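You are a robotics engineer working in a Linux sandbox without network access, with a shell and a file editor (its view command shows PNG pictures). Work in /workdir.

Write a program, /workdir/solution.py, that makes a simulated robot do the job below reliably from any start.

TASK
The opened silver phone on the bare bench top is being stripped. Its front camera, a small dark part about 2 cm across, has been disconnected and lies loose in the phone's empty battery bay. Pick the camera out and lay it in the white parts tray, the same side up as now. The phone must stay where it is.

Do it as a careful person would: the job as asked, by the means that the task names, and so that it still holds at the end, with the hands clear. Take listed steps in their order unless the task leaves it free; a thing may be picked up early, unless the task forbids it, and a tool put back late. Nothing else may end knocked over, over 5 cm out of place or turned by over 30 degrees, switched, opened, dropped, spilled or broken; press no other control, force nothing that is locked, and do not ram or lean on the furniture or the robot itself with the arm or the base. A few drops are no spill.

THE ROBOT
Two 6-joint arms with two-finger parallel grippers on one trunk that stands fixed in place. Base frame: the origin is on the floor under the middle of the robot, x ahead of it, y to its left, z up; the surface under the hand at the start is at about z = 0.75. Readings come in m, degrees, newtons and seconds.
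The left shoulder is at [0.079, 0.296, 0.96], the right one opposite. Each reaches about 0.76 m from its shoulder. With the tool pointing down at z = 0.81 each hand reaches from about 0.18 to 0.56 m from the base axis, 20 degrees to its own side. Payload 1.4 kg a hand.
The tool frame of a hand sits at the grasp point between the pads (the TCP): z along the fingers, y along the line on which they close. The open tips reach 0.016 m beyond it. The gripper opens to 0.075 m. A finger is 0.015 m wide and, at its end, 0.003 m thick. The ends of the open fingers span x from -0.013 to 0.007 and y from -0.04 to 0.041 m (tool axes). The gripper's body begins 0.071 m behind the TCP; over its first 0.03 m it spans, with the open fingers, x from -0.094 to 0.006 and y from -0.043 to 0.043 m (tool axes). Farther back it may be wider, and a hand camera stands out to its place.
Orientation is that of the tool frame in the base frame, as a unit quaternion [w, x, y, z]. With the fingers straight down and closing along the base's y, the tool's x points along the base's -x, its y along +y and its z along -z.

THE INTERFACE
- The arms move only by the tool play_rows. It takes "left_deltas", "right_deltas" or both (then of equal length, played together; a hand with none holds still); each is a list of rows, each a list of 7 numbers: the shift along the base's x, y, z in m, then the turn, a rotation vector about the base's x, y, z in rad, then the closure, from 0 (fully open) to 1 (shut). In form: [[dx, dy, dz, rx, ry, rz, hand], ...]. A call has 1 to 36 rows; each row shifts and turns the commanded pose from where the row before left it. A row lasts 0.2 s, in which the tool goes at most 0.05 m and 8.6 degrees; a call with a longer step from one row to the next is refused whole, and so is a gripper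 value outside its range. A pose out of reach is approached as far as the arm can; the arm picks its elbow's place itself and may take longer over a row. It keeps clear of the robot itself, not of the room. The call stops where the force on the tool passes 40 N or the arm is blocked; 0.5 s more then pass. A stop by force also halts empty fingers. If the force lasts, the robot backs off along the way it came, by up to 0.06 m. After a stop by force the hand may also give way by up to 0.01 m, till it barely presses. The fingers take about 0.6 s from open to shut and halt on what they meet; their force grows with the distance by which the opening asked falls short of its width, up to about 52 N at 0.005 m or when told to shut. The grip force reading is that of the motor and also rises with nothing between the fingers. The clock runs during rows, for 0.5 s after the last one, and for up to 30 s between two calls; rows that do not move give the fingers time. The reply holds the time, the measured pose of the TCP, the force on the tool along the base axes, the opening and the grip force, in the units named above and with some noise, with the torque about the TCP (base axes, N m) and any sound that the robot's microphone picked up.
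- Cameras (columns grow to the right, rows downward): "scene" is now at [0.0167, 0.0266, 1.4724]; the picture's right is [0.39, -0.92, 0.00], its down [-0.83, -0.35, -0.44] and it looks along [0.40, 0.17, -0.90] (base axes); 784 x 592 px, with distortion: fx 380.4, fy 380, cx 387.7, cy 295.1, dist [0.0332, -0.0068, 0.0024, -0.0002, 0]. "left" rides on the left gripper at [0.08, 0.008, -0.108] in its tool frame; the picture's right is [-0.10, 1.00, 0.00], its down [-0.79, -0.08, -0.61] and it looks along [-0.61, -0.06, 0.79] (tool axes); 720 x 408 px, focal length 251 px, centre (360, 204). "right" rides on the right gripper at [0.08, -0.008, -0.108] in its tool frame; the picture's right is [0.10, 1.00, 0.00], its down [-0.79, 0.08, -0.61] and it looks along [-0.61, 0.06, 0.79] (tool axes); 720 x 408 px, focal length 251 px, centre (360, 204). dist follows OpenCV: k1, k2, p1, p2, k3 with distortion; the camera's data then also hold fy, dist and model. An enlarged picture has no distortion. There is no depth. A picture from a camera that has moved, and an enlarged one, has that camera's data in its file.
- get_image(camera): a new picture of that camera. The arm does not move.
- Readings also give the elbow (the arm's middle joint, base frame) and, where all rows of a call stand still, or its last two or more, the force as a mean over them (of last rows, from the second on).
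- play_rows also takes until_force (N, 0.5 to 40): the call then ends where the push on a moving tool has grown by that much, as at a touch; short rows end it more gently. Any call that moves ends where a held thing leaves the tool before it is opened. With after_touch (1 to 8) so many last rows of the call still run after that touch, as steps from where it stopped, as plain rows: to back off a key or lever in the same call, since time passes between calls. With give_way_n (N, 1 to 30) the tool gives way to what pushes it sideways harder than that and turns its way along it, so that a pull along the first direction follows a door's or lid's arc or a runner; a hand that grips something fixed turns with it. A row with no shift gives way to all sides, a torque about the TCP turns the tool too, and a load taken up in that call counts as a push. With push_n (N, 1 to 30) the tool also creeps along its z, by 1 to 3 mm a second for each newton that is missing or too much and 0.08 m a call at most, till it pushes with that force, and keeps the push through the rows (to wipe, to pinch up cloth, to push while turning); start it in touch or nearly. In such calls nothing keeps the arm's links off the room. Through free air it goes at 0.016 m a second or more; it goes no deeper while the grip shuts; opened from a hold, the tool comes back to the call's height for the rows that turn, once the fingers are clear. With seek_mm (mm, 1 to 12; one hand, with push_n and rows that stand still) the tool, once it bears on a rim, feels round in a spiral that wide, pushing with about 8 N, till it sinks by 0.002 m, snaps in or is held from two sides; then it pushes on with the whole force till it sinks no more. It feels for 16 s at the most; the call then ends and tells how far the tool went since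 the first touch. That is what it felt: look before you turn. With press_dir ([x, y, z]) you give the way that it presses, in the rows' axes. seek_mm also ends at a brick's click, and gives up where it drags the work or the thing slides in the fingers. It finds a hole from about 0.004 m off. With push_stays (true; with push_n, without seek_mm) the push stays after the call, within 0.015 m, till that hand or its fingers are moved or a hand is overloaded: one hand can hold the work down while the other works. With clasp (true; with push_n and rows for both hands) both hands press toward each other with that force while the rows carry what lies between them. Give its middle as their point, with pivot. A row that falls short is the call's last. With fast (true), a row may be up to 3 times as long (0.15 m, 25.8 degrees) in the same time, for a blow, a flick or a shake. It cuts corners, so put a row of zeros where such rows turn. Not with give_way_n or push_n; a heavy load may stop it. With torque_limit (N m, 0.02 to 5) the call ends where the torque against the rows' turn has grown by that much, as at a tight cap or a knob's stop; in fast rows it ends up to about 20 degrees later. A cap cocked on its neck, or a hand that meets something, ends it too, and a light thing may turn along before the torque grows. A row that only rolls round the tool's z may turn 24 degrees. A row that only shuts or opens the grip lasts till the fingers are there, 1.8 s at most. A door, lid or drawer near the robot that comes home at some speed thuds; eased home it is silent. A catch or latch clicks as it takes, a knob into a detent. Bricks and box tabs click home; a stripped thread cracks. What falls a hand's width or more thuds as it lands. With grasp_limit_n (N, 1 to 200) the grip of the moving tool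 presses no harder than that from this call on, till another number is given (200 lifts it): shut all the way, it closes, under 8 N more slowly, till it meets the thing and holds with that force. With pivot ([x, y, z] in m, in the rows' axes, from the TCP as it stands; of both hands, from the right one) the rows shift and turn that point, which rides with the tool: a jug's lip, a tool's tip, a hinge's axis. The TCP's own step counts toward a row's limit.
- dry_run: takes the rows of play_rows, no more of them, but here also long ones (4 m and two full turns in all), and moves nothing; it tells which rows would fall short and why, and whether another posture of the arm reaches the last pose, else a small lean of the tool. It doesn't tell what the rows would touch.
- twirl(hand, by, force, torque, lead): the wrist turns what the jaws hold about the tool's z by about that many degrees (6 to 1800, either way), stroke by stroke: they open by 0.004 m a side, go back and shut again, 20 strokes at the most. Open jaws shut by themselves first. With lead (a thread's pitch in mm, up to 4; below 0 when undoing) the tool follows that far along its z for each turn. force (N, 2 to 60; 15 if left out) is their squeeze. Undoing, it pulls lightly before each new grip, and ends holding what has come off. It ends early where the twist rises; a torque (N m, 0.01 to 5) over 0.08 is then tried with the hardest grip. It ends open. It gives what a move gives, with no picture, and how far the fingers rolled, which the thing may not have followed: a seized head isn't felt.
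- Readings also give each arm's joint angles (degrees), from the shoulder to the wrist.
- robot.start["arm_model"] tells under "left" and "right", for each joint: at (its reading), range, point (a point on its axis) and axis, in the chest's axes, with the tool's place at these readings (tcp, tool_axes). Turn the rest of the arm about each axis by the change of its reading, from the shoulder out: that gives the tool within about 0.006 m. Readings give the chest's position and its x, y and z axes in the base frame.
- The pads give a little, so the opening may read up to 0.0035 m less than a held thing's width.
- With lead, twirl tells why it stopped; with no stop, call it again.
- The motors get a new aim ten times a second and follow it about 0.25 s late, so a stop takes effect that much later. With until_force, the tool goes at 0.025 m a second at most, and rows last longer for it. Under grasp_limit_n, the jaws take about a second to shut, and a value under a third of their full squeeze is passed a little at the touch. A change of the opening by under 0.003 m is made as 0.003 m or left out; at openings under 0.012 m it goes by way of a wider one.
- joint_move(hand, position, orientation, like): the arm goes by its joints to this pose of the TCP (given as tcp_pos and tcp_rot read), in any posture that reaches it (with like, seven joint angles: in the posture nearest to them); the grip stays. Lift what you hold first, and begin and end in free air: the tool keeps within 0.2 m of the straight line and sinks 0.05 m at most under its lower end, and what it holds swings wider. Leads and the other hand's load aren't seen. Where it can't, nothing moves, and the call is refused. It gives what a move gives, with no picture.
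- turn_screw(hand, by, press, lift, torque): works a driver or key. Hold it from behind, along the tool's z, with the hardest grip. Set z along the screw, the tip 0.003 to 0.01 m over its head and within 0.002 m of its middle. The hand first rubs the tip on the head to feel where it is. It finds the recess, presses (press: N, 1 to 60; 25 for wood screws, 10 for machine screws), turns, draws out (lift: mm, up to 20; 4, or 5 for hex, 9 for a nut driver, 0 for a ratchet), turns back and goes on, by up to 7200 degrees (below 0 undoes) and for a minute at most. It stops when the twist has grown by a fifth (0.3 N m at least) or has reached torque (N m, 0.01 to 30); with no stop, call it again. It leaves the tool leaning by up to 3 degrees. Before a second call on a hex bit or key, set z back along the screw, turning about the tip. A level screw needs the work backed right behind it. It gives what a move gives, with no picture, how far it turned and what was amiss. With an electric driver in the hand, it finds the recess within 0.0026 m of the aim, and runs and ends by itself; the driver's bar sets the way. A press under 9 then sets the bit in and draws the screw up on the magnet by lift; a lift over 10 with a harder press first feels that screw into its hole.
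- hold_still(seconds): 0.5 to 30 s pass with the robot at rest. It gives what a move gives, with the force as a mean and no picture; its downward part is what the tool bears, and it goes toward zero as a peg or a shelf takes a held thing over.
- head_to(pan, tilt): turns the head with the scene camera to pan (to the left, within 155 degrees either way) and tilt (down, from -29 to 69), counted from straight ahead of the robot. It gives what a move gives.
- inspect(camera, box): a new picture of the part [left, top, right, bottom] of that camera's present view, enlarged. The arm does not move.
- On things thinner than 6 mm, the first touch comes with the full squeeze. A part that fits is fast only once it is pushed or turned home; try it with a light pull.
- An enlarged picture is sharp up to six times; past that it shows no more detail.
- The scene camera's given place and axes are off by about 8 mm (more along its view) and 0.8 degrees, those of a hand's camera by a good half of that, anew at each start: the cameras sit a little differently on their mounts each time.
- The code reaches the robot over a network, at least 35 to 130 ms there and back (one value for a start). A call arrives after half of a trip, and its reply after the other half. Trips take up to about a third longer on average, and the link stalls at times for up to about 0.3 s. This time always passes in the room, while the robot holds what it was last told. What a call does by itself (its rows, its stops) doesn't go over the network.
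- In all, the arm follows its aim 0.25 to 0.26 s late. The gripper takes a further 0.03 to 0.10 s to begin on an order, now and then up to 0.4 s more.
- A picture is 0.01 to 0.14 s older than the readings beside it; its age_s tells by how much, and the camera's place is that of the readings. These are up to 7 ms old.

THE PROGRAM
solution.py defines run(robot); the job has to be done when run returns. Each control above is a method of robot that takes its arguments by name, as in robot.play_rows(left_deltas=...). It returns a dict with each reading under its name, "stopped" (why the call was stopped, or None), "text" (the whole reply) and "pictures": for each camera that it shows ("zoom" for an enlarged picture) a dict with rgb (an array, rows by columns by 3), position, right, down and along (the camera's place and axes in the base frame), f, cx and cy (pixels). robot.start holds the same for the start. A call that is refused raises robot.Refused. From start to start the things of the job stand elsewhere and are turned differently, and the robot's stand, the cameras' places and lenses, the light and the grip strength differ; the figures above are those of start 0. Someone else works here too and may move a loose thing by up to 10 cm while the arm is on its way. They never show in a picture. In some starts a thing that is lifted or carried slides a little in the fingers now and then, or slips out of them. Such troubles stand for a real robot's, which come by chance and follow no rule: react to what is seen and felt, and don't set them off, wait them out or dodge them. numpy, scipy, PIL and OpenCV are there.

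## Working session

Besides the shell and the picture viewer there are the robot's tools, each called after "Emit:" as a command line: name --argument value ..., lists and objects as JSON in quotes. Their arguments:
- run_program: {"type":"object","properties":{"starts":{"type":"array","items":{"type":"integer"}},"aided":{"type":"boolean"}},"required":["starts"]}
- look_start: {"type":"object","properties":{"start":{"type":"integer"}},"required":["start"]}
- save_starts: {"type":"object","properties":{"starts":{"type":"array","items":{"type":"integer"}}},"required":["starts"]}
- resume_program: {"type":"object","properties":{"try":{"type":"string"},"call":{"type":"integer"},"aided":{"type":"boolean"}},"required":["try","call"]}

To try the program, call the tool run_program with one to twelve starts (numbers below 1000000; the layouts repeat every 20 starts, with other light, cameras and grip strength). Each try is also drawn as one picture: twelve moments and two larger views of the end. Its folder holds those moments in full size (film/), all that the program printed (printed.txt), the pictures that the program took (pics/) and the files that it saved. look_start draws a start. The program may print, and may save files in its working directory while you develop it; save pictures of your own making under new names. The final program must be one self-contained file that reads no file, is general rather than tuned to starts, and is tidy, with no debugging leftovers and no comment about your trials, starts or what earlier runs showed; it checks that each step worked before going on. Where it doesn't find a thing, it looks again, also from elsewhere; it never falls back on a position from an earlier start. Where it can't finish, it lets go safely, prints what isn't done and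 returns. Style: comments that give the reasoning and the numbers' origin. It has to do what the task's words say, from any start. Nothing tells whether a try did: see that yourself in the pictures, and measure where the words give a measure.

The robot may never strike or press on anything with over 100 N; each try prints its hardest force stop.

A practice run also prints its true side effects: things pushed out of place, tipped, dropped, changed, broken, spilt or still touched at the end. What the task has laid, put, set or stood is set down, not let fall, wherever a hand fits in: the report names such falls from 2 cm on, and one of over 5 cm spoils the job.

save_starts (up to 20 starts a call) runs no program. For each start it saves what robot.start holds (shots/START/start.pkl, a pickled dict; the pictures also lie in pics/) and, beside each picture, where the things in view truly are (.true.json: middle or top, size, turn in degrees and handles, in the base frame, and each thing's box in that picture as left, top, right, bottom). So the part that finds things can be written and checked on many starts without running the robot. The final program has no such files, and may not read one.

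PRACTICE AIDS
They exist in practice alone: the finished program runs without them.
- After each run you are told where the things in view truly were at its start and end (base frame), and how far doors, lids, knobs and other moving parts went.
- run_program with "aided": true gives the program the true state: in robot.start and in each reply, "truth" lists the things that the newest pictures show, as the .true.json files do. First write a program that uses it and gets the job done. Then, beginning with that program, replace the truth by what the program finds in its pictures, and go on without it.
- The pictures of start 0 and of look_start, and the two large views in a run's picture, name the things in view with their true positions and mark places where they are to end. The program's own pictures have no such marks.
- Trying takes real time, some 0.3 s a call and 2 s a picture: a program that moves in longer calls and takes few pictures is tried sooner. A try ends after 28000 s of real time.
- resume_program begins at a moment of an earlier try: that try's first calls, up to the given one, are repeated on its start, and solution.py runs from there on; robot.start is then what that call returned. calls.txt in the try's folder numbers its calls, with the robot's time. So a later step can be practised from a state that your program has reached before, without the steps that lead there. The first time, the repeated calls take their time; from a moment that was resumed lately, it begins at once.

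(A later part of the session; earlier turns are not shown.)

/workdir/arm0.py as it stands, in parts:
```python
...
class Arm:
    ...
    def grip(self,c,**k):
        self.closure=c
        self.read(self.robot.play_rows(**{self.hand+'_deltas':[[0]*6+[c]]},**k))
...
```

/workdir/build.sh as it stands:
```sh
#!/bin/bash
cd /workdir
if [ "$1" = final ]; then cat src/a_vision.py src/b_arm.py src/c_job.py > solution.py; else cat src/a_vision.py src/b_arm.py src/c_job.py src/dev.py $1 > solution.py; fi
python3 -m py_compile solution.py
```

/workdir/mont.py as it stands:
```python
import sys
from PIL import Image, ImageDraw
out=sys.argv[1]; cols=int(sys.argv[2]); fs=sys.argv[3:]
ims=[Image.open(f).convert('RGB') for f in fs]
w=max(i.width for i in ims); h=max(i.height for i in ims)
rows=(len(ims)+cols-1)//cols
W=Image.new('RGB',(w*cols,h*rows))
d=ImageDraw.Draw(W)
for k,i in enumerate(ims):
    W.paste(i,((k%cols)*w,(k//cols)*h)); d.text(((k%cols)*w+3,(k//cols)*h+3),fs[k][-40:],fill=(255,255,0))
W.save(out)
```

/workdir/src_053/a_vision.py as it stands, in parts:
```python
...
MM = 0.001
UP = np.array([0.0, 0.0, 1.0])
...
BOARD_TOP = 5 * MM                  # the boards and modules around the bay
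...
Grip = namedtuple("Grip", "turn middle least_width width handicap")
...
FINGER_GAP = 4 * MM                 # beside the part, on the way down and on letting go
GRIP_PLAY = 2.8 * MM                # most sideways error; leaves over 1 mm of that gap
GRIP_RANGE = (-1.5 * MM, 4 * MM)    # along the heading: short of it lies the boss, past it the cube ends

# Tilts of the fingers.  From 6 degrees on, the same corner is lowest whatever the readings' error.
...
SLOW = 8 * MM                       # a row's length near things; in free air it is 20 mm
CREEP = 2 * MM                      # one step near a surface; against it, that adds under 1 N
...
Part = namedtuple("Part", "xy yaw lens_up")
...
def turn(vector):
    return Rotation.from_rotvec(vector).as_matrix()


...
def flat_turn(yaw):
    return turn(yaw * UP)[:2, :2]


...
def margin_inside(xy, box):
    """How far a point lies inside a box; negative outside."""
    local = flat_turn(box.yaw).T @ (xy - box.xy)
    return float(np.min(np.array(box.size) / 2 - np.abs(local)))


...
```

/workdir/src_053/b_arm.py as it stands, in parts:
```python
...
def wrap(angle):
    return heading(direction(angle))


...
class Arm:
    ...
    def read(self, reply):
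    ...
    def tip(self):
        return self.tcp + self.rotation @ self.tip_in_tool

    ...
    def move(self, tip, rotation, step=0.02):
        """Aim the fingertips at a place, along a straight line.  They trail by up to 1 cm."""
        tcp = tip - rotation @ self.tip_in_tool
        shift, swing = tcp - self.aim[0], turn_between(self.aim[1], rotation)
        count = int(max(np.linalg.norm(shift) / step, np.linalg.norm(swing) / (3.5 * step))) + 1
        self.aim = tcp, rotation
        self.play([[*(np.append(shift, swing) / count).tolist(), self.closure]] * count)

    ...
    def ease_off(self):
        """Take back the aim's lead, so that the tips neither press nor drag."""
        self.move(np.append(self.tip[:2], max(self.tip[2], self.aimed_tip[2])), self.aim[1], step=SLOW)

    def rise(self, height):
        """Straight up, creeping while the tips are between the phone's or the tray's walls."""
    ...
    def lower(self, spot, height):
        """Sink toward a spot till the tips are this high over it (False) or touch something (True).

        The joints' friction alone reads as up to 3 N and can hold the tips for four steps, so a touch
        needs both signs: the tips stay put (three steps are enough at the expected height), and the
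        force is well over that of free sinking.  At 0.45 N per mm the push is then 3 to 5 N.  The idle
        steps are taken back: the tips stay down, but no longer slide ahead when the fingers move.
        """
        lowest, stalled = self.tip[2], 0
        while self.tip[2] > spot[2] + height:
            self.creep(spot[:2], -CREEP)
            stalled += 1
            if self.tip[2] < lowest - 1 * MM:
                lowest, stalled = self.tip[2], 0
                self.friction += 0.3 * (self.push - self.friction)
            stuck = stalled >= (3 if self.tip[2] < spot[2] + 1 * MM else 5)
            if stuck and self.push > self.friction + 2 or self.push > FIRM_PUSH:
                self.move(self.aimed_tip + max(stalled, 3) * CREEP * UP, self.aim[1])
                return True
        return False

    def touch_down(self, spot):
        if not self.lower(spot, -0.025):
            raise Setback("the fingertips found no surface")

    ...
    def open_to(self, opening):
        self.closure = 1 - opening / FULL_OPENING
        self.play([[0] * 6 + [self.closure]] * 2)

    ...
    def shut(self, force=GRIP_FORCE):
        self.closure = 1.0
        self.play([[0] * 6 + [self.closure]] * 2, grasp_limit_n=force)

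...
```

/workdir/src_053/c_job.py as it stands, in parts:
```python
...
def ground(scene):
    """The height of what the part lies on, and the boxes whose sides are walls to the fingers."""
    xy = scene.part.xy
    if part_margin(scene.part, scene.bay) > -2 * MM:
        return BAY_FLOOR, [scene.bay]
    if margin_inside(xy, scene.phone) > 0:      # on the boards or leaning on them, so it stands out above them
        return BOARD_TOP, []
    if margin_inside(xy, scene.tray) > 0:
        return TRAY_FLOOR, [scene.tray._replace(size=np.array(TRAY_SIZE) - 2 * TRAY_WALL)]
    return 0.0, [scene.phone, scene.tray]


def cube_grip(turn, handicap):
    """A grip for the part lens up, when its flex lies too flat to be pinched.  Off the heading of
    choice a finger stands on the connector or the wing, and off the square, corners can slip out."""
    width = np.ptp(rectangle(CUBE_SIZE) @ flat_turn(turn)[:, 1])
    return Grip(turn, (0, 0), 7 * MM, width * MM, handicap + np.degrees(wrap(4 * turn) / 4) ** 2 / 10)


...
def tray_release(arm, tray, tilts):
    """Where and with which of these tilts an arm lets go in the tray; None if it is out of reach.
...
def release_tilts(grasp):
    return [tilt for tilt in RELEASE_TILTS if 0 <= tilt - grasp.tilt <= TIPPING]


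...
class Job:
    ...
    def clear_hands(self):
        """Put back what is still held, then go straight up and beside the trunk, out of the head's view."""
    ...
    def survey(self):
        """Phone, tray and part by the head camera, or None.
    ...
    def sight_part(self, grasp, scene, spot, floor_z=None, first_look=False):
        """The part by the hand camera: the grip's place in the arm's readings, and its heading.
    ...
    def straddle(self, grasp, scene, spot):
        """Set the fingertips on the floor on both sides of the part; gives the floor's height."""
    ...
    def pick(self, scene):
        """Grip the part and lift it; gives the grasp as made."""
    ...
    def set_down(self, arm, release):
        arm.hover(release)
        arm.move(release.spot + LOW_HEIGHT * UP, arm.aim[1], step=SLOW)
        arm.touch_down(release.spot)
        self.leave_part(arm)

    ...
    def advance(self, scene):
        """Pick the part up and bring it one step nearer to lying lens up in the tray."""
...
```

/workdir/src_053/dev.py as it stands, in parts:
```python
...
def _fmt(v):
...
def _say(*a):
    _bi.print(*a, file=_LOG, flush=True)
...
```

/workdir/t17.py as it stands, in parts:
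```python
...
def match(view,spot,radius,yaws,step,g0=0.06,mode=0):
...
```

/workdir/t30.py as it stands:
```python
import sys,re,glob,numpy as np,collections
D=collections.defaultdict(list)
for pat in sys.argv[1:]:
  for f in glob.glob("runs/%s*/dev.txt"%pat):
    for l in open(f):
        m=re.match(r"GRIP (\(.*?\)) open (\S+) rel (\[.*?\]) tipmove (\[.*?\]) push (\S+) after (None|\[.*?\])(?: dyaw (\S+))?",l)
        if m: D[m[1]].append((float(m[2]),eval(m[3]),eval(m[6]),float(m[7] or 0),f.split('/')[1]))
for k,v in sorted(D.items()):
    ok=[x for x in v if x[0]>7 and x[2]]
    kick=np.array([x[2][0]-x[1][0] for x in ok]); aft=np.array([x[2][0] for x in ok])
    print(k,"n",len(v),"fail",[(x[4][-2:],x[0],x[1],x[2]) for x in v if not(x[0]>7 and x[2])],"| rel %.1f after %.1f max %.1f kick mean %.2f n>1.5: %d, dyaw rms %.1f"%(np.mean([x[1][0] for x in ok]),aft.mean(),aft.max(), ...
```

```bash
cd /workdir && cat pic_of.py; for s in 33 56 27; do grep -B26 "GRIP.*open 0.0" runs/058_start$s/dev.txt | grep -E "move|#|shut|touch|GRIP" | sed -E 's/ phone \[.*//; s/Fxy.*//' | tail -14 | cut -c1-120; echo; done
```

```text
import sys,re
from t25 import hands
run=sys.argv[1]; H=hands(run); n=-1; M={}
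for l in open(f'runs/{run}/dev.txt'):
    m=re.search(r'#(\d+) inspect (left|right)',l)
    if m: n+=1; M[int(m[1])]=H[n]+'.png'
print(' '.join(M[min(M,key=lambda k:abs(k-int(a)))] for a in sys.argv[2:]))
   move l tip [427.4, 111.1, 759.3] lead [0.9, 1.8, 3.9] open 17.5 Fz 2.2 
   move l tip [427.5, 111.1, 759.1] lead [0.2, 2.1, 5.7] open 17.5 Fz 3.2 
   move l tip [427.6, 111.0, 759.1] lead [-0.5, 2.4, 7.7] open 17.4 Fz 3.7 
   move l tip [427.7, 111.0, 759.1] lead [-1.1, 2.6, 9.7] open 17.4 Fz 4.5 
   move l tip [428.0, 111.1, 758.9] lead [-1.5, 3.0, 11.5] open 17.4 Fz 4.8 
   move l tip [428.1, 111.1, 758.9] lead [-1.9, 3.3, 13.5] open 17.4 Fz 5.7 
   move l tip [428.3, 111.2, 758.7] lead [-2.2, 3.7, 15.3] open 17.4 Fz 6.7 
   move l tip [428.5, 111.2, 759.4] lead [-2.0, 3.7, 6.0] open 17.4 Fz 2.7 
touch_down tip [428.5, 111.2, 759.4] open 17.4 grip 0.0
  #369 inspect left camera [426.0, 98.0, 753.0] -107 t0 
  #370 inspect left camera [426.0, 98.0, 753.0] -107 t0 
shut tip [430.2, 109.4, 758.8] open 0.0 grip 0.2
  #372 inspect left camera [425.0, 94.0, 753.0] -110 t0 
GRIP (4, -1, '') open 0.0 rel [2.7, 1.3, 0.0] tipmove [0.0, 0.0, 0.0] push 2.7 after [4.8, 4.3, -0.7] dyaw -2

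   move l tip [432.8, 151.8, 769.7] lead [1.1, 0.4, -2.0] open 17.5 Fz 0.7 
  #231 inspect left camera [428.0, 150.0, 753.0] -95 t0 
   move l tip [427.6, 153.4, 765.8] lead [-1.8, 1.5, -3.9] open 17.5 Fz -1.3 
   move l tip [428.4, 152.8, 765.4] lead [-1.5, 1.3, -2.3] open 17.5 Fz -1.1 
   move l tip [429.6, 152.4, 765.4] lead [-0.3, 1.1, -0.3] open 17.5 Fz -1.1 
   move l tip [430.2, 152.3, 764.5] lead [0.9, 0.8, 0.8] open 17.5 Fz -0.2 
   move l tip [429.8, 152.5, 763.1] lead [1.5, 0.9, 1.4] open 17.5 Fz -0.1 
   move l tip [429.5, 152.7, 761.1] lead [1.9, 1.0, 1.3] open 17.5 Fz 0.5 
   move l tip [429.5, 152.1, 760.7] lead [2.4, 0.4, 2.9] open 17.5 Fz 0.7 
  #239 inspect left camera [428.0, 150.0, 753.0] -95 t0 
  #240 inspect left camera [428.0, 150.0, 753.0] -95 t0 
shut tip [428.7, 152.4, 759.2] open 0.0 grip 0.1
  #242 inspect left camera [427.0, 148.0, 753.0] -94 t0 
GRIP (4, -1, '') open 0.0 rel [1.3, 0.1, 0.9] tipmove [0.0, 0.0, 0.0] push 0.7 after [0.7, 1.8, -0.5] dyaw 0

   move l tip [463.1, 157.4, 765.8] lead [-0.9, 0.4, 4.2] open 17.5 Fz 1.2 
   move l tip [464.0, 157.2, 764.5] lead [-0.1, 0.2, 4.9] open 17.5 Fz 2.4 
   move l tip [466.4, 156.7, 763.6] lead [2.7, -0.4, 6.0] open 17.5 Fz 1.7 
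   move l tip [465.0, 156.6, 761.6] lead [2.8, -0.8, 6.0] open 17.5 Fz 1.8 
   move l tip [465.1, 156.7, 761.0] lead [3.8, -1.1, 7.3] open 17.5 Fz 2.0 
   move l tip [465.1, 156.9, 760.7] lead [4.7, -1.2, 9.1] open 17.5 Fz 3.6 
   move l tip [465.1, 156.7, 760.7] lead [5.7, -1.7, 11.1] open 17.5 Fz 4.3 
   move l tip [465.1, 156.8, 761.1] lead [5.7, -1.6, 5.5] open 17.5 Fz 1.8 
touch_down tip [465.1, 156.8, 761.1] open 17.5 grip 0.1
  #66 inspect left camera [476.0, 149.0, 753.0] -90 t0 
  #67 inspect left camera [476.0, 149.0, 753.0] -90 t0 
shut tip [464.2, 157.0, 760.1] open 0.0 grip 0.2
  #69 inspect left camera [448.0, 143.0, 753.0] 30 t0 
GRIP (4, 0, '') open 0.0 rel [1.3, 0.0, 0.0] tipmove [0.0, 0.0, 0.0] push 1.8 after None 
```

```bash
cd /workdir && python3 mont.py /tmp/m.png 2 $(python3 pic_of.py 058_start33 370 372) $(python3 pic_of.py 058_start56 240 242) $(python3 pic_of.py 058_start27 67 69); cat shots/0/pics/*scene.true.json 2>/dev/null | python3 -c "
import json,sys
d=json.load(sys.stdin)
for t in (d if isinstance(d,list) else d.get('things',d)):
    if t['name'] in ('front camera','opened phone'): print(t)"
```

```text
{'name': 'front camera', 'centre': [0.476, 0.149, 0.753], 'size': [0.018, 0.017, 0.004], 'yaw': -90.0, 'tilt': 0, 'foot_top_z': [0.751, 0.755], 'box': [405, 243, 413, 251]}
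{'name': 'opened phone', 'centre': [0.48, 0.14, 0.753], 'size': [0.067, 0.138, 0.007], 'yaw': -90.0, 'tilt': 0, 'foot_top_z': [0.75, 0.757], 'box': [391, 220, 437, 275]}
```

View /tmp/m.png

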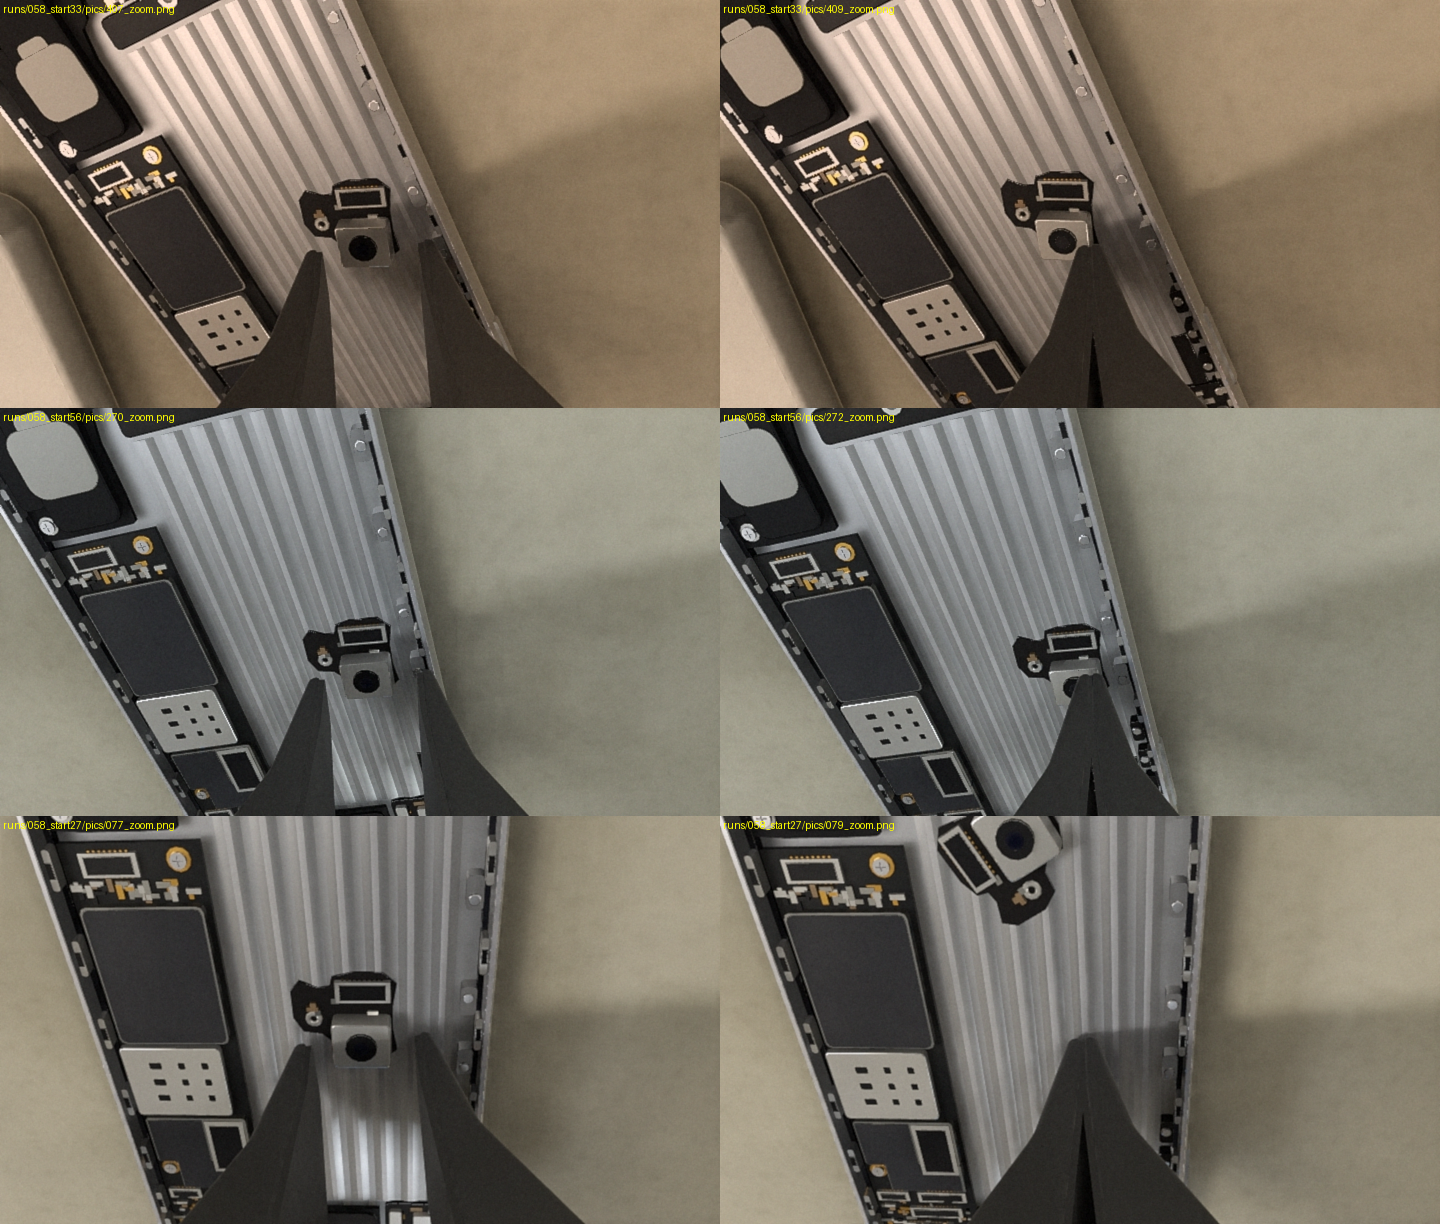

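```bash
cd /workdir && cat > src/exp13.py <<'EOF'

_att=attitude; WING_UP=0
def attitude(yaw,tilt):
    return turn(yaw*UP)@turn([-np.radians(WING_UP),0,0])@_att(0,tilt)
def _exp(robot):
    global WING_UP, GRIP_RANGE
    job=Job(robot); rng=np.random.default_rng(int(abs(robot.start["left_tcp_pos"][0]*1e4+robot.start["right_tcp_pos"][1]*1e6)))
    GRIP_RANGE=(-2*MM,3*MM)
    scene=None; out={}; n=0
    for _ in range(2*N_GRIPS):
        if n>=N_GRIPS: break
        key=SETS[n%len(SETS)]; aim,how=key
        try:
            if scene is None:
                WING_UP=0; job.missed.clear(); job.clear_hands(); scene=job.survey()
                if scene is None: break
                if not scene.part.lens_up: job.advance(scene); scene=None; continue
                grasp=job.pick(scene); arm=grasp.arm
                home=tray_release(arm,scene.tray,release_tilts(grasp))
                job.set_down(arm,home)
                if grasp.grip.turn: scene=None; continue
                z=arm.tip[2]; home=home._replace(spot=arm.tip); arm.rise(0.016)
                scene=scene._replace(part=Part((home.spot-arm.offset)[:2],home.yaw,True)); grasp=grasp._replace(yaw=home.yaw,tilt=home.tilt)
                spot,y=job.sight_part(grasp,scene,home.spot,z); grasp=grasp._replace(yaw=y)
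            WING_UP=rng.uniform(-2,2)
            grasp=grasp._replace(grip=grasp.grip._replace(middle=(aim,0)))
            arm.move(spot+0.014*UP+np.append(rng.uniform(-1.5,1.5,2)*MM,0),arm.skew.T@attitude(grasp.yaw+rng.normal()*0.04,grasp.tilt))
            spot,_=job.sight_part(grasp,scene,spot,z)
            arm.touch_down(spot); spot=arm.tip
            grasp=grasp._replace(grip=grasp.grip._replace(middle=(0,0)))
            s0,y0=job.sight_part(grasp,scene,spot,z); F=turn(grasp.yaw*UP); rel=(arm.tip-s0)@F; t0=arm.tip
            if abs(rel[1])<GRIP_PLAY:
                if how=="push": arm.move(arm.aimed_tip-4*MM*UP,arm.aim[1])
                if how=="step": arm.open_to(12*MM)
                if how=="slow": arm.shut(5)
                t1=arm.tip; push=arm.push; n+=1
                arm.shut(); o=arm.opening
                try: s1,y1=job.sight_part(grasp,scene,s0,z); rel1=(arm.tip-s1)@F
                except Setback: s1=None
                _say("GRIP",key,"open %.1f"%(o*1e3),"rel",_fmt(rel),"tipmove",_fmt((t1-t0)@F),"push %.1f"%push,"after",_fmt(rel1) if s1 is not None else None,"dyaw %.0f"%np.degrees(wrap(y1-y0)) if s1 is not None else "","roll %.1f"%WING_UP)
                out.setdefault(key,[]).append(int(o>7*MM))
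                if s1 is None or o<7*MM: arm.open_to(18*MM); scene=None; continue
                if np.linalg.norm((arm.tip-home.spot)[:2])>15*MM or abs(wrap(y1-home.yaw))>0.3:
                    arm.rise(0.012); arm.move(home.spot+0.012*UP,arm.skew.T@attitude(home.yaw,grasp.tilt)); arm.touch_down(home.spot)
                    s1=np.append(arm.tip[:2],z); y1=home.yaw
                arm.open_to(grasp.grip.width+2*FINGER_GAP)
            else: s1,y1=s0,y0
            arm.ease_off(); arm.move(arm.aimed_tip+0.018*UP,arm.aim[1],step=SLOW)
            scene=scene._replace(part=Part((s1-arm.offset)[:2],y1,True))
            spot,y=job.sight_part(grasp,scene,s1,z)
            scene=scene._replace(part=Part((spot-arm.offset)[:2],y,True)); grasp=grasp._replace(yaw=y)
        except Setback as e:
            _say("SETBACK",e); scene=None
    print("; ".join("%s %d/%d"%(k,sum(v),len(v)) for k,v in out.items()))
N_GRIPS=45; SETS=[(0.5,""),(-2.5,""),(-4,"")]
_run=_exp
EOF
./build.sh src/exp13.py
```

```text
(no output)
```

Emit:
run_program --starts '[45,27,33]' --aided true

```text
start 45: the program ran to its end; ended at 1152 s after 1429 calls; force stops 0; side effects: none; picture: runs/059_start45/film.png
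truly, at the start (base frame, m): front camera middle [0.476, 0.099, 0.753], turned -90.0 degrees; white parts tray top [0.394, -0.031, 0.753], turned 178.0 degrees; opened phone middle [0.48, 0.09, 0.753], turned -90.0 degrees; parts tray middle [0.394, -0.031, 0.757], turned 178.0 degrees; speaker module middle [0.43, 0.07, 0.753], turned -90.0 degrees; logic board middle [0.49, 0.082, 0.753], turned -90.0 degrees; rear camera middle [0.541, 0.07, 0.753], turned -90.0 degrees; tweezer arm middle [0.759, -0.136, 0.792], turned to 3.2 degrees (shut 0.0, open 3.0); fan rotor middle [0.597, 0.459, 1.156], turned to -0.2 degrees (shut 0.0, open 360.0)
truly, at the end (base frame, m): front camera middle [0.391, -0.03, 0.756], turned -56.0 degrees; white parts tray top [0.393, -0.027, 0.753], turned 178.0 degrees; opened phone middle [0.48, 0.09, 0.753], turned -90.0 degrees; parts tray middle [0.393, -0.027, 0.757], turned 178.0 degrees; speaker module middle [0.43, 0.07, 0.753], turned -90.0 degrees; logic board middle [0.49, 0.082, 0.753], turned -90.0 degrees; rear camera middle [0.541, 0.07, 0.753], turned -90.0 degrees; fan dial middle [0.566, 0.531, 0.951], turned to 0.0 degrees (shut 0.0, open 120.0); curved tweezers middle [0.769, -0.139, 0.787], turned -5.0 degrees; tweezer arm middle [0.759, -0.136, 0.792], turned to 3.2 degrees (shut 0.0, open 3.0); table fan middle [0.601, 0.524, 0.935], turned -90.0 degrees; fan rotor middle [0.597, 0.459, 1.156], turned to -0.2 degrees (shut 0.0, open 360.0); repair mat middle [0.8, 0.0, 0.786], turned -88.0 degrees; speaker module middle [0.699, 0.256, 0.8], turned -85.0 degrees; tilting fan head middle [0.597, 0.489, 1.157], turned to -0.0 degrees (shut 0.0, open 30.0); right folding leg middle [0.818, -0.087, 0.76], turned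 to 0.1 degrees (shut 0.0, open 102.0)
truly, parts that move: tweezer arm turns from 0 (shut) to 3 (open) degrees: 3.2 at the start, 3.2 to 3.2 on the way, 3.2 at the end; fan rotor turns from 0 (shut) to 360 (open) degrees: -0.2 at the start, -0.2 to -0.2 on the way, -0.2 at the end; fan dial turns from 0 (shut) to 120 (open) degrees: 0 at the start, 0 to 0 on the way, 0 at the end; tilting fan head turns from 0 (shut) to 30 (open) degrees: -0 at the start, -0 to -0 on the way, -0 at the end; right folding leg turns from 0 (shut) to 102 (open) degrees: 0.1 at the start, 0.1 to 0.1 on the way, 0.1 at the end
(0.5, '') 13/15; (-2.5, '') 15/15; (-4, '') 15/15

start 27: the program ran to its end; ended at 1047 s after 1319 calls; force stops 1, the hardest at 40 N; side effects: none; picture: runs/059_start27/film.png
truly, at the start (base frame, m): front camera middle [0.476, 0.149, 0.753], turned -90.0 degrees; white parts tray top [0.45, -0.088, 0.753], turned 84.0 degrees; opened phone middle [0.48, 0.14, 0.753], turned -90.0 degrees; parts tray middle [0.45, -0.088, 0.757], turned 84.0 degrees; speaker module middle [0.43, 0.12, 0.753], turned -90.0 degrees; logic board middle [0.489, 0.132, 0.753], turned -90.0 degrees; fan dial middle [0.566, 0.581, 0.951], turned to 0.0 degrees (shut 0.0, open 120.0); fan rotor middle [0.597, 0.51, 1.156], turned to -0.2 degrees (shut 0.0, open 360.0); tilting fan head middle [0.597, 0.539, 1.157], turned to -0.0 degrees (shut 0.0, open 30.0); table fan middle [0.601, 0.574, 0.935], turned -90.0 degrees
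truly, at the end (base frame, m): front camera middle [0.45, -0.115, 0.756], turned -57.0 degrees; white parts tray top [0.461, -0.113, 0.753], turned 85.0 degrees; opened phone middle [0.48, 0.14, 0.753], turned -90.0 degrees; parts tray middle [0.461, -0.113, 0.757], turned 85.0 degrees; speaker module middle [0.43, 0.12, 0.753], turned -90.0 degrees; logic board middle [0.489, 0.132, 0.753], turned -90.0 degrees; rear camera middle [0.541, 0.12, 0.753], turned -90.0 degrees; curved tweezers middle [0.769, -0.089, 0.787], turned -5.0 degrees; tweezer arm middle [0.759, -0.086, 0.792], turned to 3.2 degrees (shut 0.0, open 3.0); repair mat middle [0.8, 0.05, 0.786], turned -88.0 degrees; lap desk middle [0.817, 0.078, 0.766], turned -90.0 degrees; table fan middle [0.601, 0.574, 0.935], turned -90.0 degrees; flat screwdriver middle [0.873, -0.045, 0.799], turned 177.0 degrees; fan rotor middle [0.597, 0.51, 1.156], turned to -0.2 degrees (shut 0.0, open 360.0); cross screwdriver swivel middle [0.879, -0.168, 0.822], turned to -1.6 degrees (shut 0.0, open 360.0); speaker module middle [0.699, 0.306, 0.8], turned -85.0 degrees
truly, parts that move: fan dial turns from 0 (shut) to 120 (open) degrees: 0 at the start, 0 to 0 on the way, 0 at the end; fan rotor turns from 0 (shut) to 360 (open) degrees: -0.2 at the start, -0.2 to -0.2 on the way, -0.2 at the end; tilting fan head turns from 0 (shut) to 30 (open) degrees: -0 at the start, -0 to -0 on the way, -0 at the end; tweezer arm turns from 0 (shut) to 3 (open) degrees: 3.2 at the start, 3.2 to 3.2 on the way, 3.2 at the end; cross screwdriver swivel turns from 0 (shut) to 360 (open) degrees: -1.6 at the start, -1.6 to -1.6 on the way, -1.6 at the end
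(0.5, '') 15/15; (-2.5, '') 15/15; (-4, '') 13/14

start 33: the program ran to its end; ended at 1082 s after 1290 calls; force stops 0; side effects: none; picture: runs/059_start33/film.png
truly, at the start (base frame, m): front camera middle [0.426, 0.099, 0.753], turned -90.0 degrees; white parts tray top [0.444, -0.036, 0.753], turned -110.0 degrees; opened phone middle [0.43, 0.09, 0.753], turned -90.0 degrees; parts tray middle [0.444, -0.036, 0.757], turned -110.0 degrees; speaker module middle [0.38, 0.07, 0.753], turned -90.0 degrees; logic board middle [0.439, 0.082, 0.753], turned -90.0 degrees; speaker module middle [0.649, 0.256, 0.8], turned -85.0 degrees; fan rotor middle [0.547, 0.46, 1.156], turned to -0.2 degrees (shut 0.0, open 360.0); opened phone middle [0.697, 0.28, 0.8], turned -85.0 degrees; logic board middle [0.707, 0.273, 0.799], turned -85.0 degrees; opened phone middle [0.709, 0.278, 0.793], turned -81.0 degrees; tilting fan head middle [0.547, 0.489, 1.157], turned to -0.0 degrees (shut 0.0, open 30.0); mobile phone middle [0.71, 0.274, 0.786], turned -88.0 degrees; table fan middle [0.551, 0.524, 0.935], turned -90.0 degrees
truly, at the end (base frame, m): front camera middle [0.469, -0.041, 0.756], turned -58.0 degrees; white parts tray top [0.446, -0.032, 0.753], turned -110.0 degrees; opened phone middle [0.43, 0.087, 0.753], turned -90.0 degrees; parts tray middle [0.446, -0.032, 0.757], turned -110.0 degrees; phone screw middle [0.46, 0.059, 0.753], turned -90.0 degrees; rear camera middle [0.491, 0.067, 0.753], turned -90.0 degrees; logic board middle [0.439, 0.079, 0.753], turned -90.0 degrees; speaker module middle [0.379, 0.067, 0.753], turned -90.0 degrees; curved tweezers middle [0.719, -0.139, 0.787], turned -5.0 degrees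; tweezer arm middle [0.709, -0.136, 0.792], turned to 3.2 degrees (shut 0.0, open 3.0); repair mat middle [0.75, 0.0, 0.786], turned -88.0 degrees; lap desk middle [0.767, 0.028, 0.766], turned -90.0 degrees; speaker module middle [0.649, 0.256, 0.8], turned -85.0 degrees; flat screwdriver swivel middle [0.826, -0.042, 0.8], turned to 0.0 degrees (shut 0.0, open 360.0); flat screwdriver middle [0.823, -0.095, 0.799], turned 177.0 degrees; brass-capped screwdriver middle [0.837, -0.107, 0.798], turned 172.0 degrees
truly, parts that move: fan rotor turns from 0 (shut) to 360 (open) degrees: -0.2 at the start, -0.2 to -0.2 on the way, -0.2 at the end; tilting fan head turns from 0 (shut) to 30 (open) degrees: -0 at the start, -0 to -0 on the way, -0 at the end; tweezer arm turns from 0 (shut) to 3 (open) degrees: 3.2 at the start, 3.2 to 3.2 on the way, 3.2 at the end; brass-capped screwdriver swivel turns from 0 (shut) to 360 (open) degrees: -0.2 at the start, -0.2 to -0.2 on the way, -0.2 at the end; cross screwdriver swivel turns from 0 (shut) to 360 (open) degrees: -1.6 at the start, -1.6 to -1.6 on the way, -1.6 at the end; flat screwdriver swivel turns from 0 (shut) to 360 (open) degrees: 0 at the start, 0 to 0 on the way, 0 at the end
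(0.5, '') 15/15; (-2.5, '') 15/15; (-4, '') 15/15
```

```bash
cd /workdir && python3 t30.py 059; grep -h SETBACK runs/059*/dev.txt | cut -c1-90 | sort | uniq -c
```

```text
(-2.5, '') n 45 fail [] | rel -0.9 after -0.9 max 1.3 kick mean -0.01 n>1.5: 0, dyaw rms 2.6
(-4, '') n 44 fail [('27', 0.0, [-3.8, 0.0, 0.2], None)] | rel -2.5 after -2.6 max 1.9 kick mean -0.14 n>1.5: 0, dyaw rms 2.7
(0.5, '') n 45 fail [('45', 0.0, [-0.1, 0.6, 1.8], [3.1, -2.1, 3.8]), ('45', 0.0, [1.5, 0.7, 0.8], None)] | rel 1.3 after 1.6 max 4.6 kick mean 0.28 n>1.5: 2, dyaw rms 3.3
      1 SETBACK the left arm: out of reach
      1 SETBACK the part is not where it was
      1 SETBACK the right arm: stopped in row 1 (right hand): the force on the tool passed its lim
```

```bash
cd /workdir && grep -B22 -A3 "STOPPED" runs/059_start27/dev.txt | sed -E 's/ phone \[.*//' | cut -c1-135; echo; grep -B8 "GRIP.*open 0.0" runs/059_start27/dev.txt runs/059_start45/dev.txt -h | sed -E 's/ phone \[.*//' | grep -v fit_part | cut -c1-135; cat > t31.py <<'EOF'
import sys,re,glob,numpy as np
R=[]
for pat in sys.argv[1:]:
  for f in glob.glob("runs/%s*/dev.txt"%pat):
    for l in open(f):
        m=re.match(r"GRIP (\(.*?\)) open (\S+) rel (\[.*?\]) tipmove (\[.*?\]) push (\S+) after (None|\[.*?\])(?: dyaw (\S+))?",l)
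        if m and "up" not in m[1]: R.append((eval(m[3])[0],float(m[2]),(eval(m[6]) or [np.nan])[0],float(m[7] or 0)))
R=np.array(R)
for lo,hi in ((-6,-3),(-3,-2),(-2,-1),(-1,0),(0,1),(1,2),(2,6)):
    r=R[(R[:,0]>=lo)&(R[:,0]<hi)]; ok=r[r[:,1]>7]
    print(lo,hi,len(r),"fail",(r[:,1]<7).sum(),"kick>1.5",(ok[:,2]-ok[:,0]>1.5).sum(),"after>3.5",(ok[:,2]>3.5).sum(),"open %.1f-%.1f"%(ok[:,1].min(),ok[:,1].max()),"dyaw %.1f"%np.sqrt(np.mean(ok[:,3]**2)))
EOF
python3 t31.py 057 059
```

```text
   move r tip [445.9, -117.4, 772.7] lead [-1.0, -2.7, 0.9] open 17.7 Fz 0.6 Fxy 5.0 t 648.1
  #807 inspect right camera [445.0, -116.0, 756.0] -68 t0 
   fit_part 0 Found([444.9, -114.0] 19 0.83)
sight_part tip-spot [3.8, -3.5, 14.9] yaw 19 offset [-0.5, -1.4, 5.4]
   move r tip [445.0, -115.0, 772.5] lead [0.5, -1.3, 2.7] open 17.7 Fz -0.3 Fxy 1.9 t 649.1
   move r tip [441.7, -116.3, 768.8] lead [-0.8, -2.5, 1.0] open 17.7 Fz 0.7 Fxy 3.0 t 649.9
   move r tip [440.8, -116.2, 767.0] lead [-1.4, -2.8, 1.2] open 17.7 Fz -1.1 Fxy 6.9 t 650.7
   move r tip [441.3, -116.1, 765.0] lead [-1.0, -3.2, 1.2] open 17.7 Fz 0.6 Fxy 3.0 t 651.4
   move r tip [441.5, -115.4, 764.6] lead [-0.7, -2.8, 2.8] open 17.7 Fz 0.7 Fxy 1.6 t 652.2
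   move r tip [443.4, -114.7, 764.1] lead [1.4, -2.2, 4.4] open 17.7 Fz 1.6 Fxy 0.7 t 653.0
   move r tip [444.0, -114.7, 763.5] lead [3.1, -1.9, 5.7] open 17.7 Fz 1.5 Fxy 1.5 t 653.8
   move r tip [442.7, -114.2, 761.2] lead [3.2, -1.1, 5.4] open 17.7 Fz 1.3 Fxy 2.2 t 654.5
   move r tip [441.3, -114.5, 758.3] lead [2.6, -0.8, 4.5] open 17.7 Fz 1.9 Fxy 1.3 t 655.3
   move r tip [441.2, -114.3, 758.0] lead [2.6, -0.2, 6.2] open 17.7 Fz 2.2 Fxy 0.7 t 656.1
   move r tip [441.3, -115.4, 757.8] lead [2.7, -0.8, 8.0] open 17.7 Fz 3.6 Fxy 3.8 t 656.9
   move r tip [441.0, -114.9, 757.8] lead [2.5, -0.3, 10.0] open 17.7 Fz 3.2 Fxy 0.3 t 657.6
   move r tip [441.5, -115.7, 757.6] lead [2.9, -0.9, 11.8] open 17.7 Fz 5.4 Fxy 1.0 t 658.4
   move r tip [441.2, -115.1, 758.1] lead [2.6, -0.3, 4.3] open 17.7 Fz 0.9 Fxy 4.6 t 659.2
touch_down tip [441.2, -115.1, 758.1] open 17.7 grip 0.1
  #822 inspect right camera [445.0, -116.0, 756.0] -68 t0 
   fit_part 0 Found([444.8, -114.6] 19 0.76)
sight_part tip-spot [-3.6, 0.7, 0.3] yaw 19 offset [-0.5, -1.4, 5.4]
STOPPED stopped in row 1 (right hand): the force on the tool passed its limit at 40 N (the readings are from after the stop); the comma
!! shut Setback('the right arm: stopped in row 1 (right hand): the force on the tool passed its limit at 40 N (the readings are from af
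SETBACK the right arm: stopped in row 1 (right hand): the force on the tool passed its limit at 40 N (the readings are from after the s
open_to tip [441.2, -114.4, 760.8] open 17.5 grip 0.0

touch_down tip [436.9, -81.5, 762.8] open 17.5 grip 0.1
  #517 inspect left camera [445.0, -100.0, 756.0] -137 t0 
sight_part tip-spot [-3.8, 0.0, 0.2] yaw -49 offset [-10.2, 13.7, 11.0]
shut tip [436.7, -80.9, 763.0] open 0.0 grip 0.1
  #519 inspect left camera [449.0, -117.0, 756.0] -138 t0 
!! sight_part Setback('the part is not where it was')
GRIP (-4, '') open 0.0 rel [-3.8, 0.0, 0.2] tipmove [0.0, 0.0, 0.0] push -0.7 after None  roll -0.4
--
touch_down tip [393.8, -43.7, 758.2] open 17.4 grip 0.0
  #778 inspect left camera [394.0, -29.0, 756.0] -137 t0 
sight_part tip-spot [-0.1, 0.6, 1.8] yaw -46 offset [6.4, -1.6, 0.7]
shut tip [396.3, -45.9, 760.2] open 0.0 grip 0.1
  #780 inspect left camera [395.0, -27.0, 756.0] -134 t0 
sight_part tip-spot [3.1, -2.1, 3.8] yaw -44 offset [6.4, -1.6, 0.7]
GRIP (0.5, '') open 0.0 rel [-0.1, 0.6, 1.8] tipmove [0.0, 0.0, 0.0] push 0.3 after [3.1, -2.1, 3.8] dyaw 2 roll -0.3
--
touch_down tip [383.5, -45.4, 756.4] open 17.6 grip 0.0
  #998 inspect left camera [381.0, -30.0, 756.0] -129 t0 
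sight_part tip-spot [1.5, 0.7, 0.8] yaw -38 offset [6.4, -1.6, 3.2]
shut tip [383.9, -44.9, 756.3] open 0.0 grip 0.0
  #1000 inspect left camera [366.0, -2.0, 756.0] 74 t0 
!! sight_part Setback('the part is not where it was')
GRIP (0.5, '') open 0.0 rel [1.5, 0.7, 0.8] tipmove [0.0, 0.0, 0.0] push 3.3 after None  roll 1.6
-6 -3 17 fail 1 kick>1.5 0 after>3.5 0 open 9.4-10.4 dyaw 2.8
-3 -2 22 fail 0 kick>1.5 0 after>3.5 0 open 9.1-10.4 dyaw 2.6
-2 -1 26 fail 0 kick>1.5 0 after>3.5 0 open 9.2-10.5 dyaw 2.9
-1 0 27 fail 2 kick>1.5 2 after>3.5 0 open 9.1-10.7 dyaw 2.5
0 1 20 fail 0 kick>1.5 1 after>3.5 0 open 9.0-10.7 dyaw 2.3
1 2 35 fail 1 kick>1.5 2 after>3.5 1 open 9.2-10.7 dyaw 3.4
2 6 34 fail 0 kick>1.5 6 after>3.5 9 open 9.1-9.9 dyaw 3.3
```

```bash
cd /workdir && grep -B10 "#778 inspect" runs/059_start45/dev.txt | sed -E 's/ phone \[.*//' | cut -c1-125; cat > t32.py <<'EOF'
import sys,re,glob,numpy as np,collections
# rise of the tips on easing and on shutting, against the number of steps taken back
R=[]
for pat in sys.argv[1:]:
  for f in glob.glob("runs/%s*/dev.txt"%pat):
    L=open(f).read().split("\n")
    for i,l in enumerate(L):
        if l.startswith("touch_down") and L[i-1].startswith("   move") and L[i-2].startswith("   move"):
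            g=lambda s:[eval(x) for x in re.findall(r"\[.*?\]",s)[:2]]
            (t1,l1),(t0,l0)=g(L[i-1]),g(L[i-2])
            sh=[x for x in L[i+1:i+6] if x.startswith("shut")]
            if not sh: continue
            t2=eval(re.search(r"\[.*?\]",sh[0])[0]); o=float(re.search(r"open (\S+)",sh[0])[1])
            back=(t1[2]-l1[2])-(t0[2]-l0[2])
            R.append((round(back/2),t1[2]-t0[2],t2[2]-t0[2],l1[2],o,np.hypot(t2[0]-t1[0],t2[1]-t1[1])))
R=np.array(R)
for k in np.unique(R[:,0]):
    r=R[R[:,0]==k]; print(k,len(r),"ease rise mean %.1f max %.1f"%(r[:,1].mean(),r[:,1].max()),"after shut mean %.1f max %.1f n>1.5 %d"%(r[:,2].mean(),r[:,2].max(),(r[:,2]>1.5).sum()),"lead %.1f"%r[:,3].mean(),"slide mean %.1f max %.1f"%(r[:,5].mean(),r[:,5].max()),"fail",(r[:,4]<7).sum())
EOF
python3 t32.py 059 054; echo; python3 t32.py 03 04
```

```text
   move l tip [394.6, -43.1, 767.8] lead [-0.6, 1.2, 5.4] open 17.4 Fz 2.3 Fxy 6.3 t 604.7
   move l tip [395.2, -44.4, 765.4] lead [-0.1, 0.4, 5.0] open 17.4 Fz 1.2 Fxy 5.6 t 605.5
   move l tip [395.6, -46.0, 765.3] lead [0.5, -1.4, 6.9] open 17.4 Fz 0.9 Fxy 6.0 t 606.2
   move l tip [397.9, -47.3, 765.1] lead [3.3, -3.6, 8.6] open 17.4 Fz 1.3 Fxy 0.5 t 607.0
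   move l tip [394.5, -42.8, 758.2] lead [1.4, -0.7, 3.8] open 17.4 Fz -0.9 Fxy 6.6 t 607.8
   move l tip [393.8, -43.3, 757.7] lead [0.6, -0.5, 5.3] open 17.4 Fz 0.9 Fxy 1.2 t 608.6
   move l tip [393.6, -43.5, 757.3] lead [-0.0, -0.3, 6.9] open 17.4 Fz 1.9 Fxy 5.1 t 609.3
   move l tip [393.8, -43.3, 757.2] lead [-0.4, 0.2, 8.8] open 17.4 Fz 2.6 Fxy 5.7 t 610.1
   move l tip [393.8, -43.7, 758.2] lead [-0.5, -0.2, 3.8] open 17.4 Fz 0.3 Fxy 12.2 t 610.9
touch_down tip [393.8, -43.7, 758.2] open 17.4 grip 0.0
  #778 inspect left camera [394.0, -29.0, 756.0] -137 t0 
3.0 119 ease rise mean 0.5 max 1.1 after shut mean 0.8 max 3.0 n>1.5 3 lead 6.9 slide mean 1.0 max 5.4 fail 4
4.0 26 ease rise mean 0.5 max 1.0 after shut mean 0.9 max 3.2 n>1.5 2 lead 3.6 slide mean 0.8 max 3.0 fail 1
5.0 23 ease rise mean 0.7 max 1.3 after shut mean 1.1 max 1.8 n>1.5 3 lead 2.5 slide mean 1.1 max 3.7 fail 1
6.0 2 ease rise mean 0.7 max 1.1 after shut mean 1.3 max 1.4 n>1.5 0 lead -3.6 slide mean 0.4 max 0.6 fail 0

1.0 69 ease rise mean 0.2 max 0.6 after shut mean 0.1 max 0.8 n>1.5 0 lead 8.9 slide mean 1.6 max 4.6 fail 5
2.0 5 ease rise mean 0.4 max 0.5 after shut mean 0.7 max 1.1 n>1.5 0 lead 11.5 slide mean 0.9 max 1.2 fail 0
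3.0 19 ease rise mean 0.3 max 0.6 after shut mean 0.3 max 1.4 n>1.5 0 lead 11.1 slide mean 1.3 max 3.4 fail 5
4.0 1 ease rise mean 0.5 max 0.5 after shut mean 0.1 max 0.1 n>1.5 0 lead 12.1 slide mean 1.6 max 1.6 fail 0
```

```bash
cd /workdir && python3 - <<'EOF'
import re
def sub(f,a,b):
    s=open(f).read(); assert s.count(a)==1,(f,a,s.count(a)); open(f,'w').write(s.replace(a,b))
sub('src/a_vision.py','''GRIP_RANGE = (-1.5 * MM, 4 * MM)    # along the heading: short of it lies the boss, past it the cube ends
''','''GRIP_RANGE = (-1.2 * MM, 3 * MM)    # least and most error along the heading; a touch slides the tips ahead
# The tips stand this far (mm) short of the lens.  Within GRIP_RANGE one of them is then on the wing:
# farther back it jams on the boss, and at the wing's edge it can flick the part away.
CUBE_SETBACK = 2.2
''')
sub('src/c_job.py','''    return Grip(turn, (0, 0), 7 * MM, width * MM, handicap + np.degrees(wrap(4 * turn) / 4) ** 2 / 10)
''','''    middle = flat_turn(turn) @ (-CUBE_SETBACK, 0)
    return Grip(turn, middle, 7 * MM, width * MM, handicap + np.degrees(wrap(4 * turn) / 4) ** 2 / 10)
''')
sub('src/c_job.py','''    if margin_inside(xy, scene.phone) > 0:      # on the boards or leaning on them, so it stands out above them
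        return BOARD_TOP, []
''','''    if margin_inside(xy, scene.phone) > 0:      # on the boards; a finger outside the phone would shove it
        return BOARD_TOP, [scene.phone]
''')
sub('src/b_arm.py','''At 0.45 N per mm the push is then 3 to 5 N.  The idle
        steps are taken back: the tips stay down, but no longer slide ahead when the fingers move.''','''At 0.45 N per mm the push is then 3 to 5 N.  All idle
        steps but one are taken back: the tips stay down, but hardly slide when the fingers move.''')
sub('src/b_arm.py','max(stalled, 3) * CREEP','max(stalled - 1, 2) * CREEP')
s=open('src/exp13.py').read()
s=s.replace("    GRIP_RANGE=(-2*MM,3*MM)\n","").replace("""            spot,_=job.sight_part(grasp,scene,spot,z)
            arm.touch_down(spot); spot=arm.tip
""","""            spot,_=job.sight_part(grasp,scene,spot,z)
            z=job.straddle(grasp,scene,spot); spot=np.append(arm.tip[:2],z)
""").replace('SETS=[(0.5,""),(-2.5,""),(-4,"")]','SETS=[(-CUBE_SETBACK,"")]')
open('src/exp14.py','w').write(s)
EOF
./build.sh src/exp14.py
```

```text
(no output)
```

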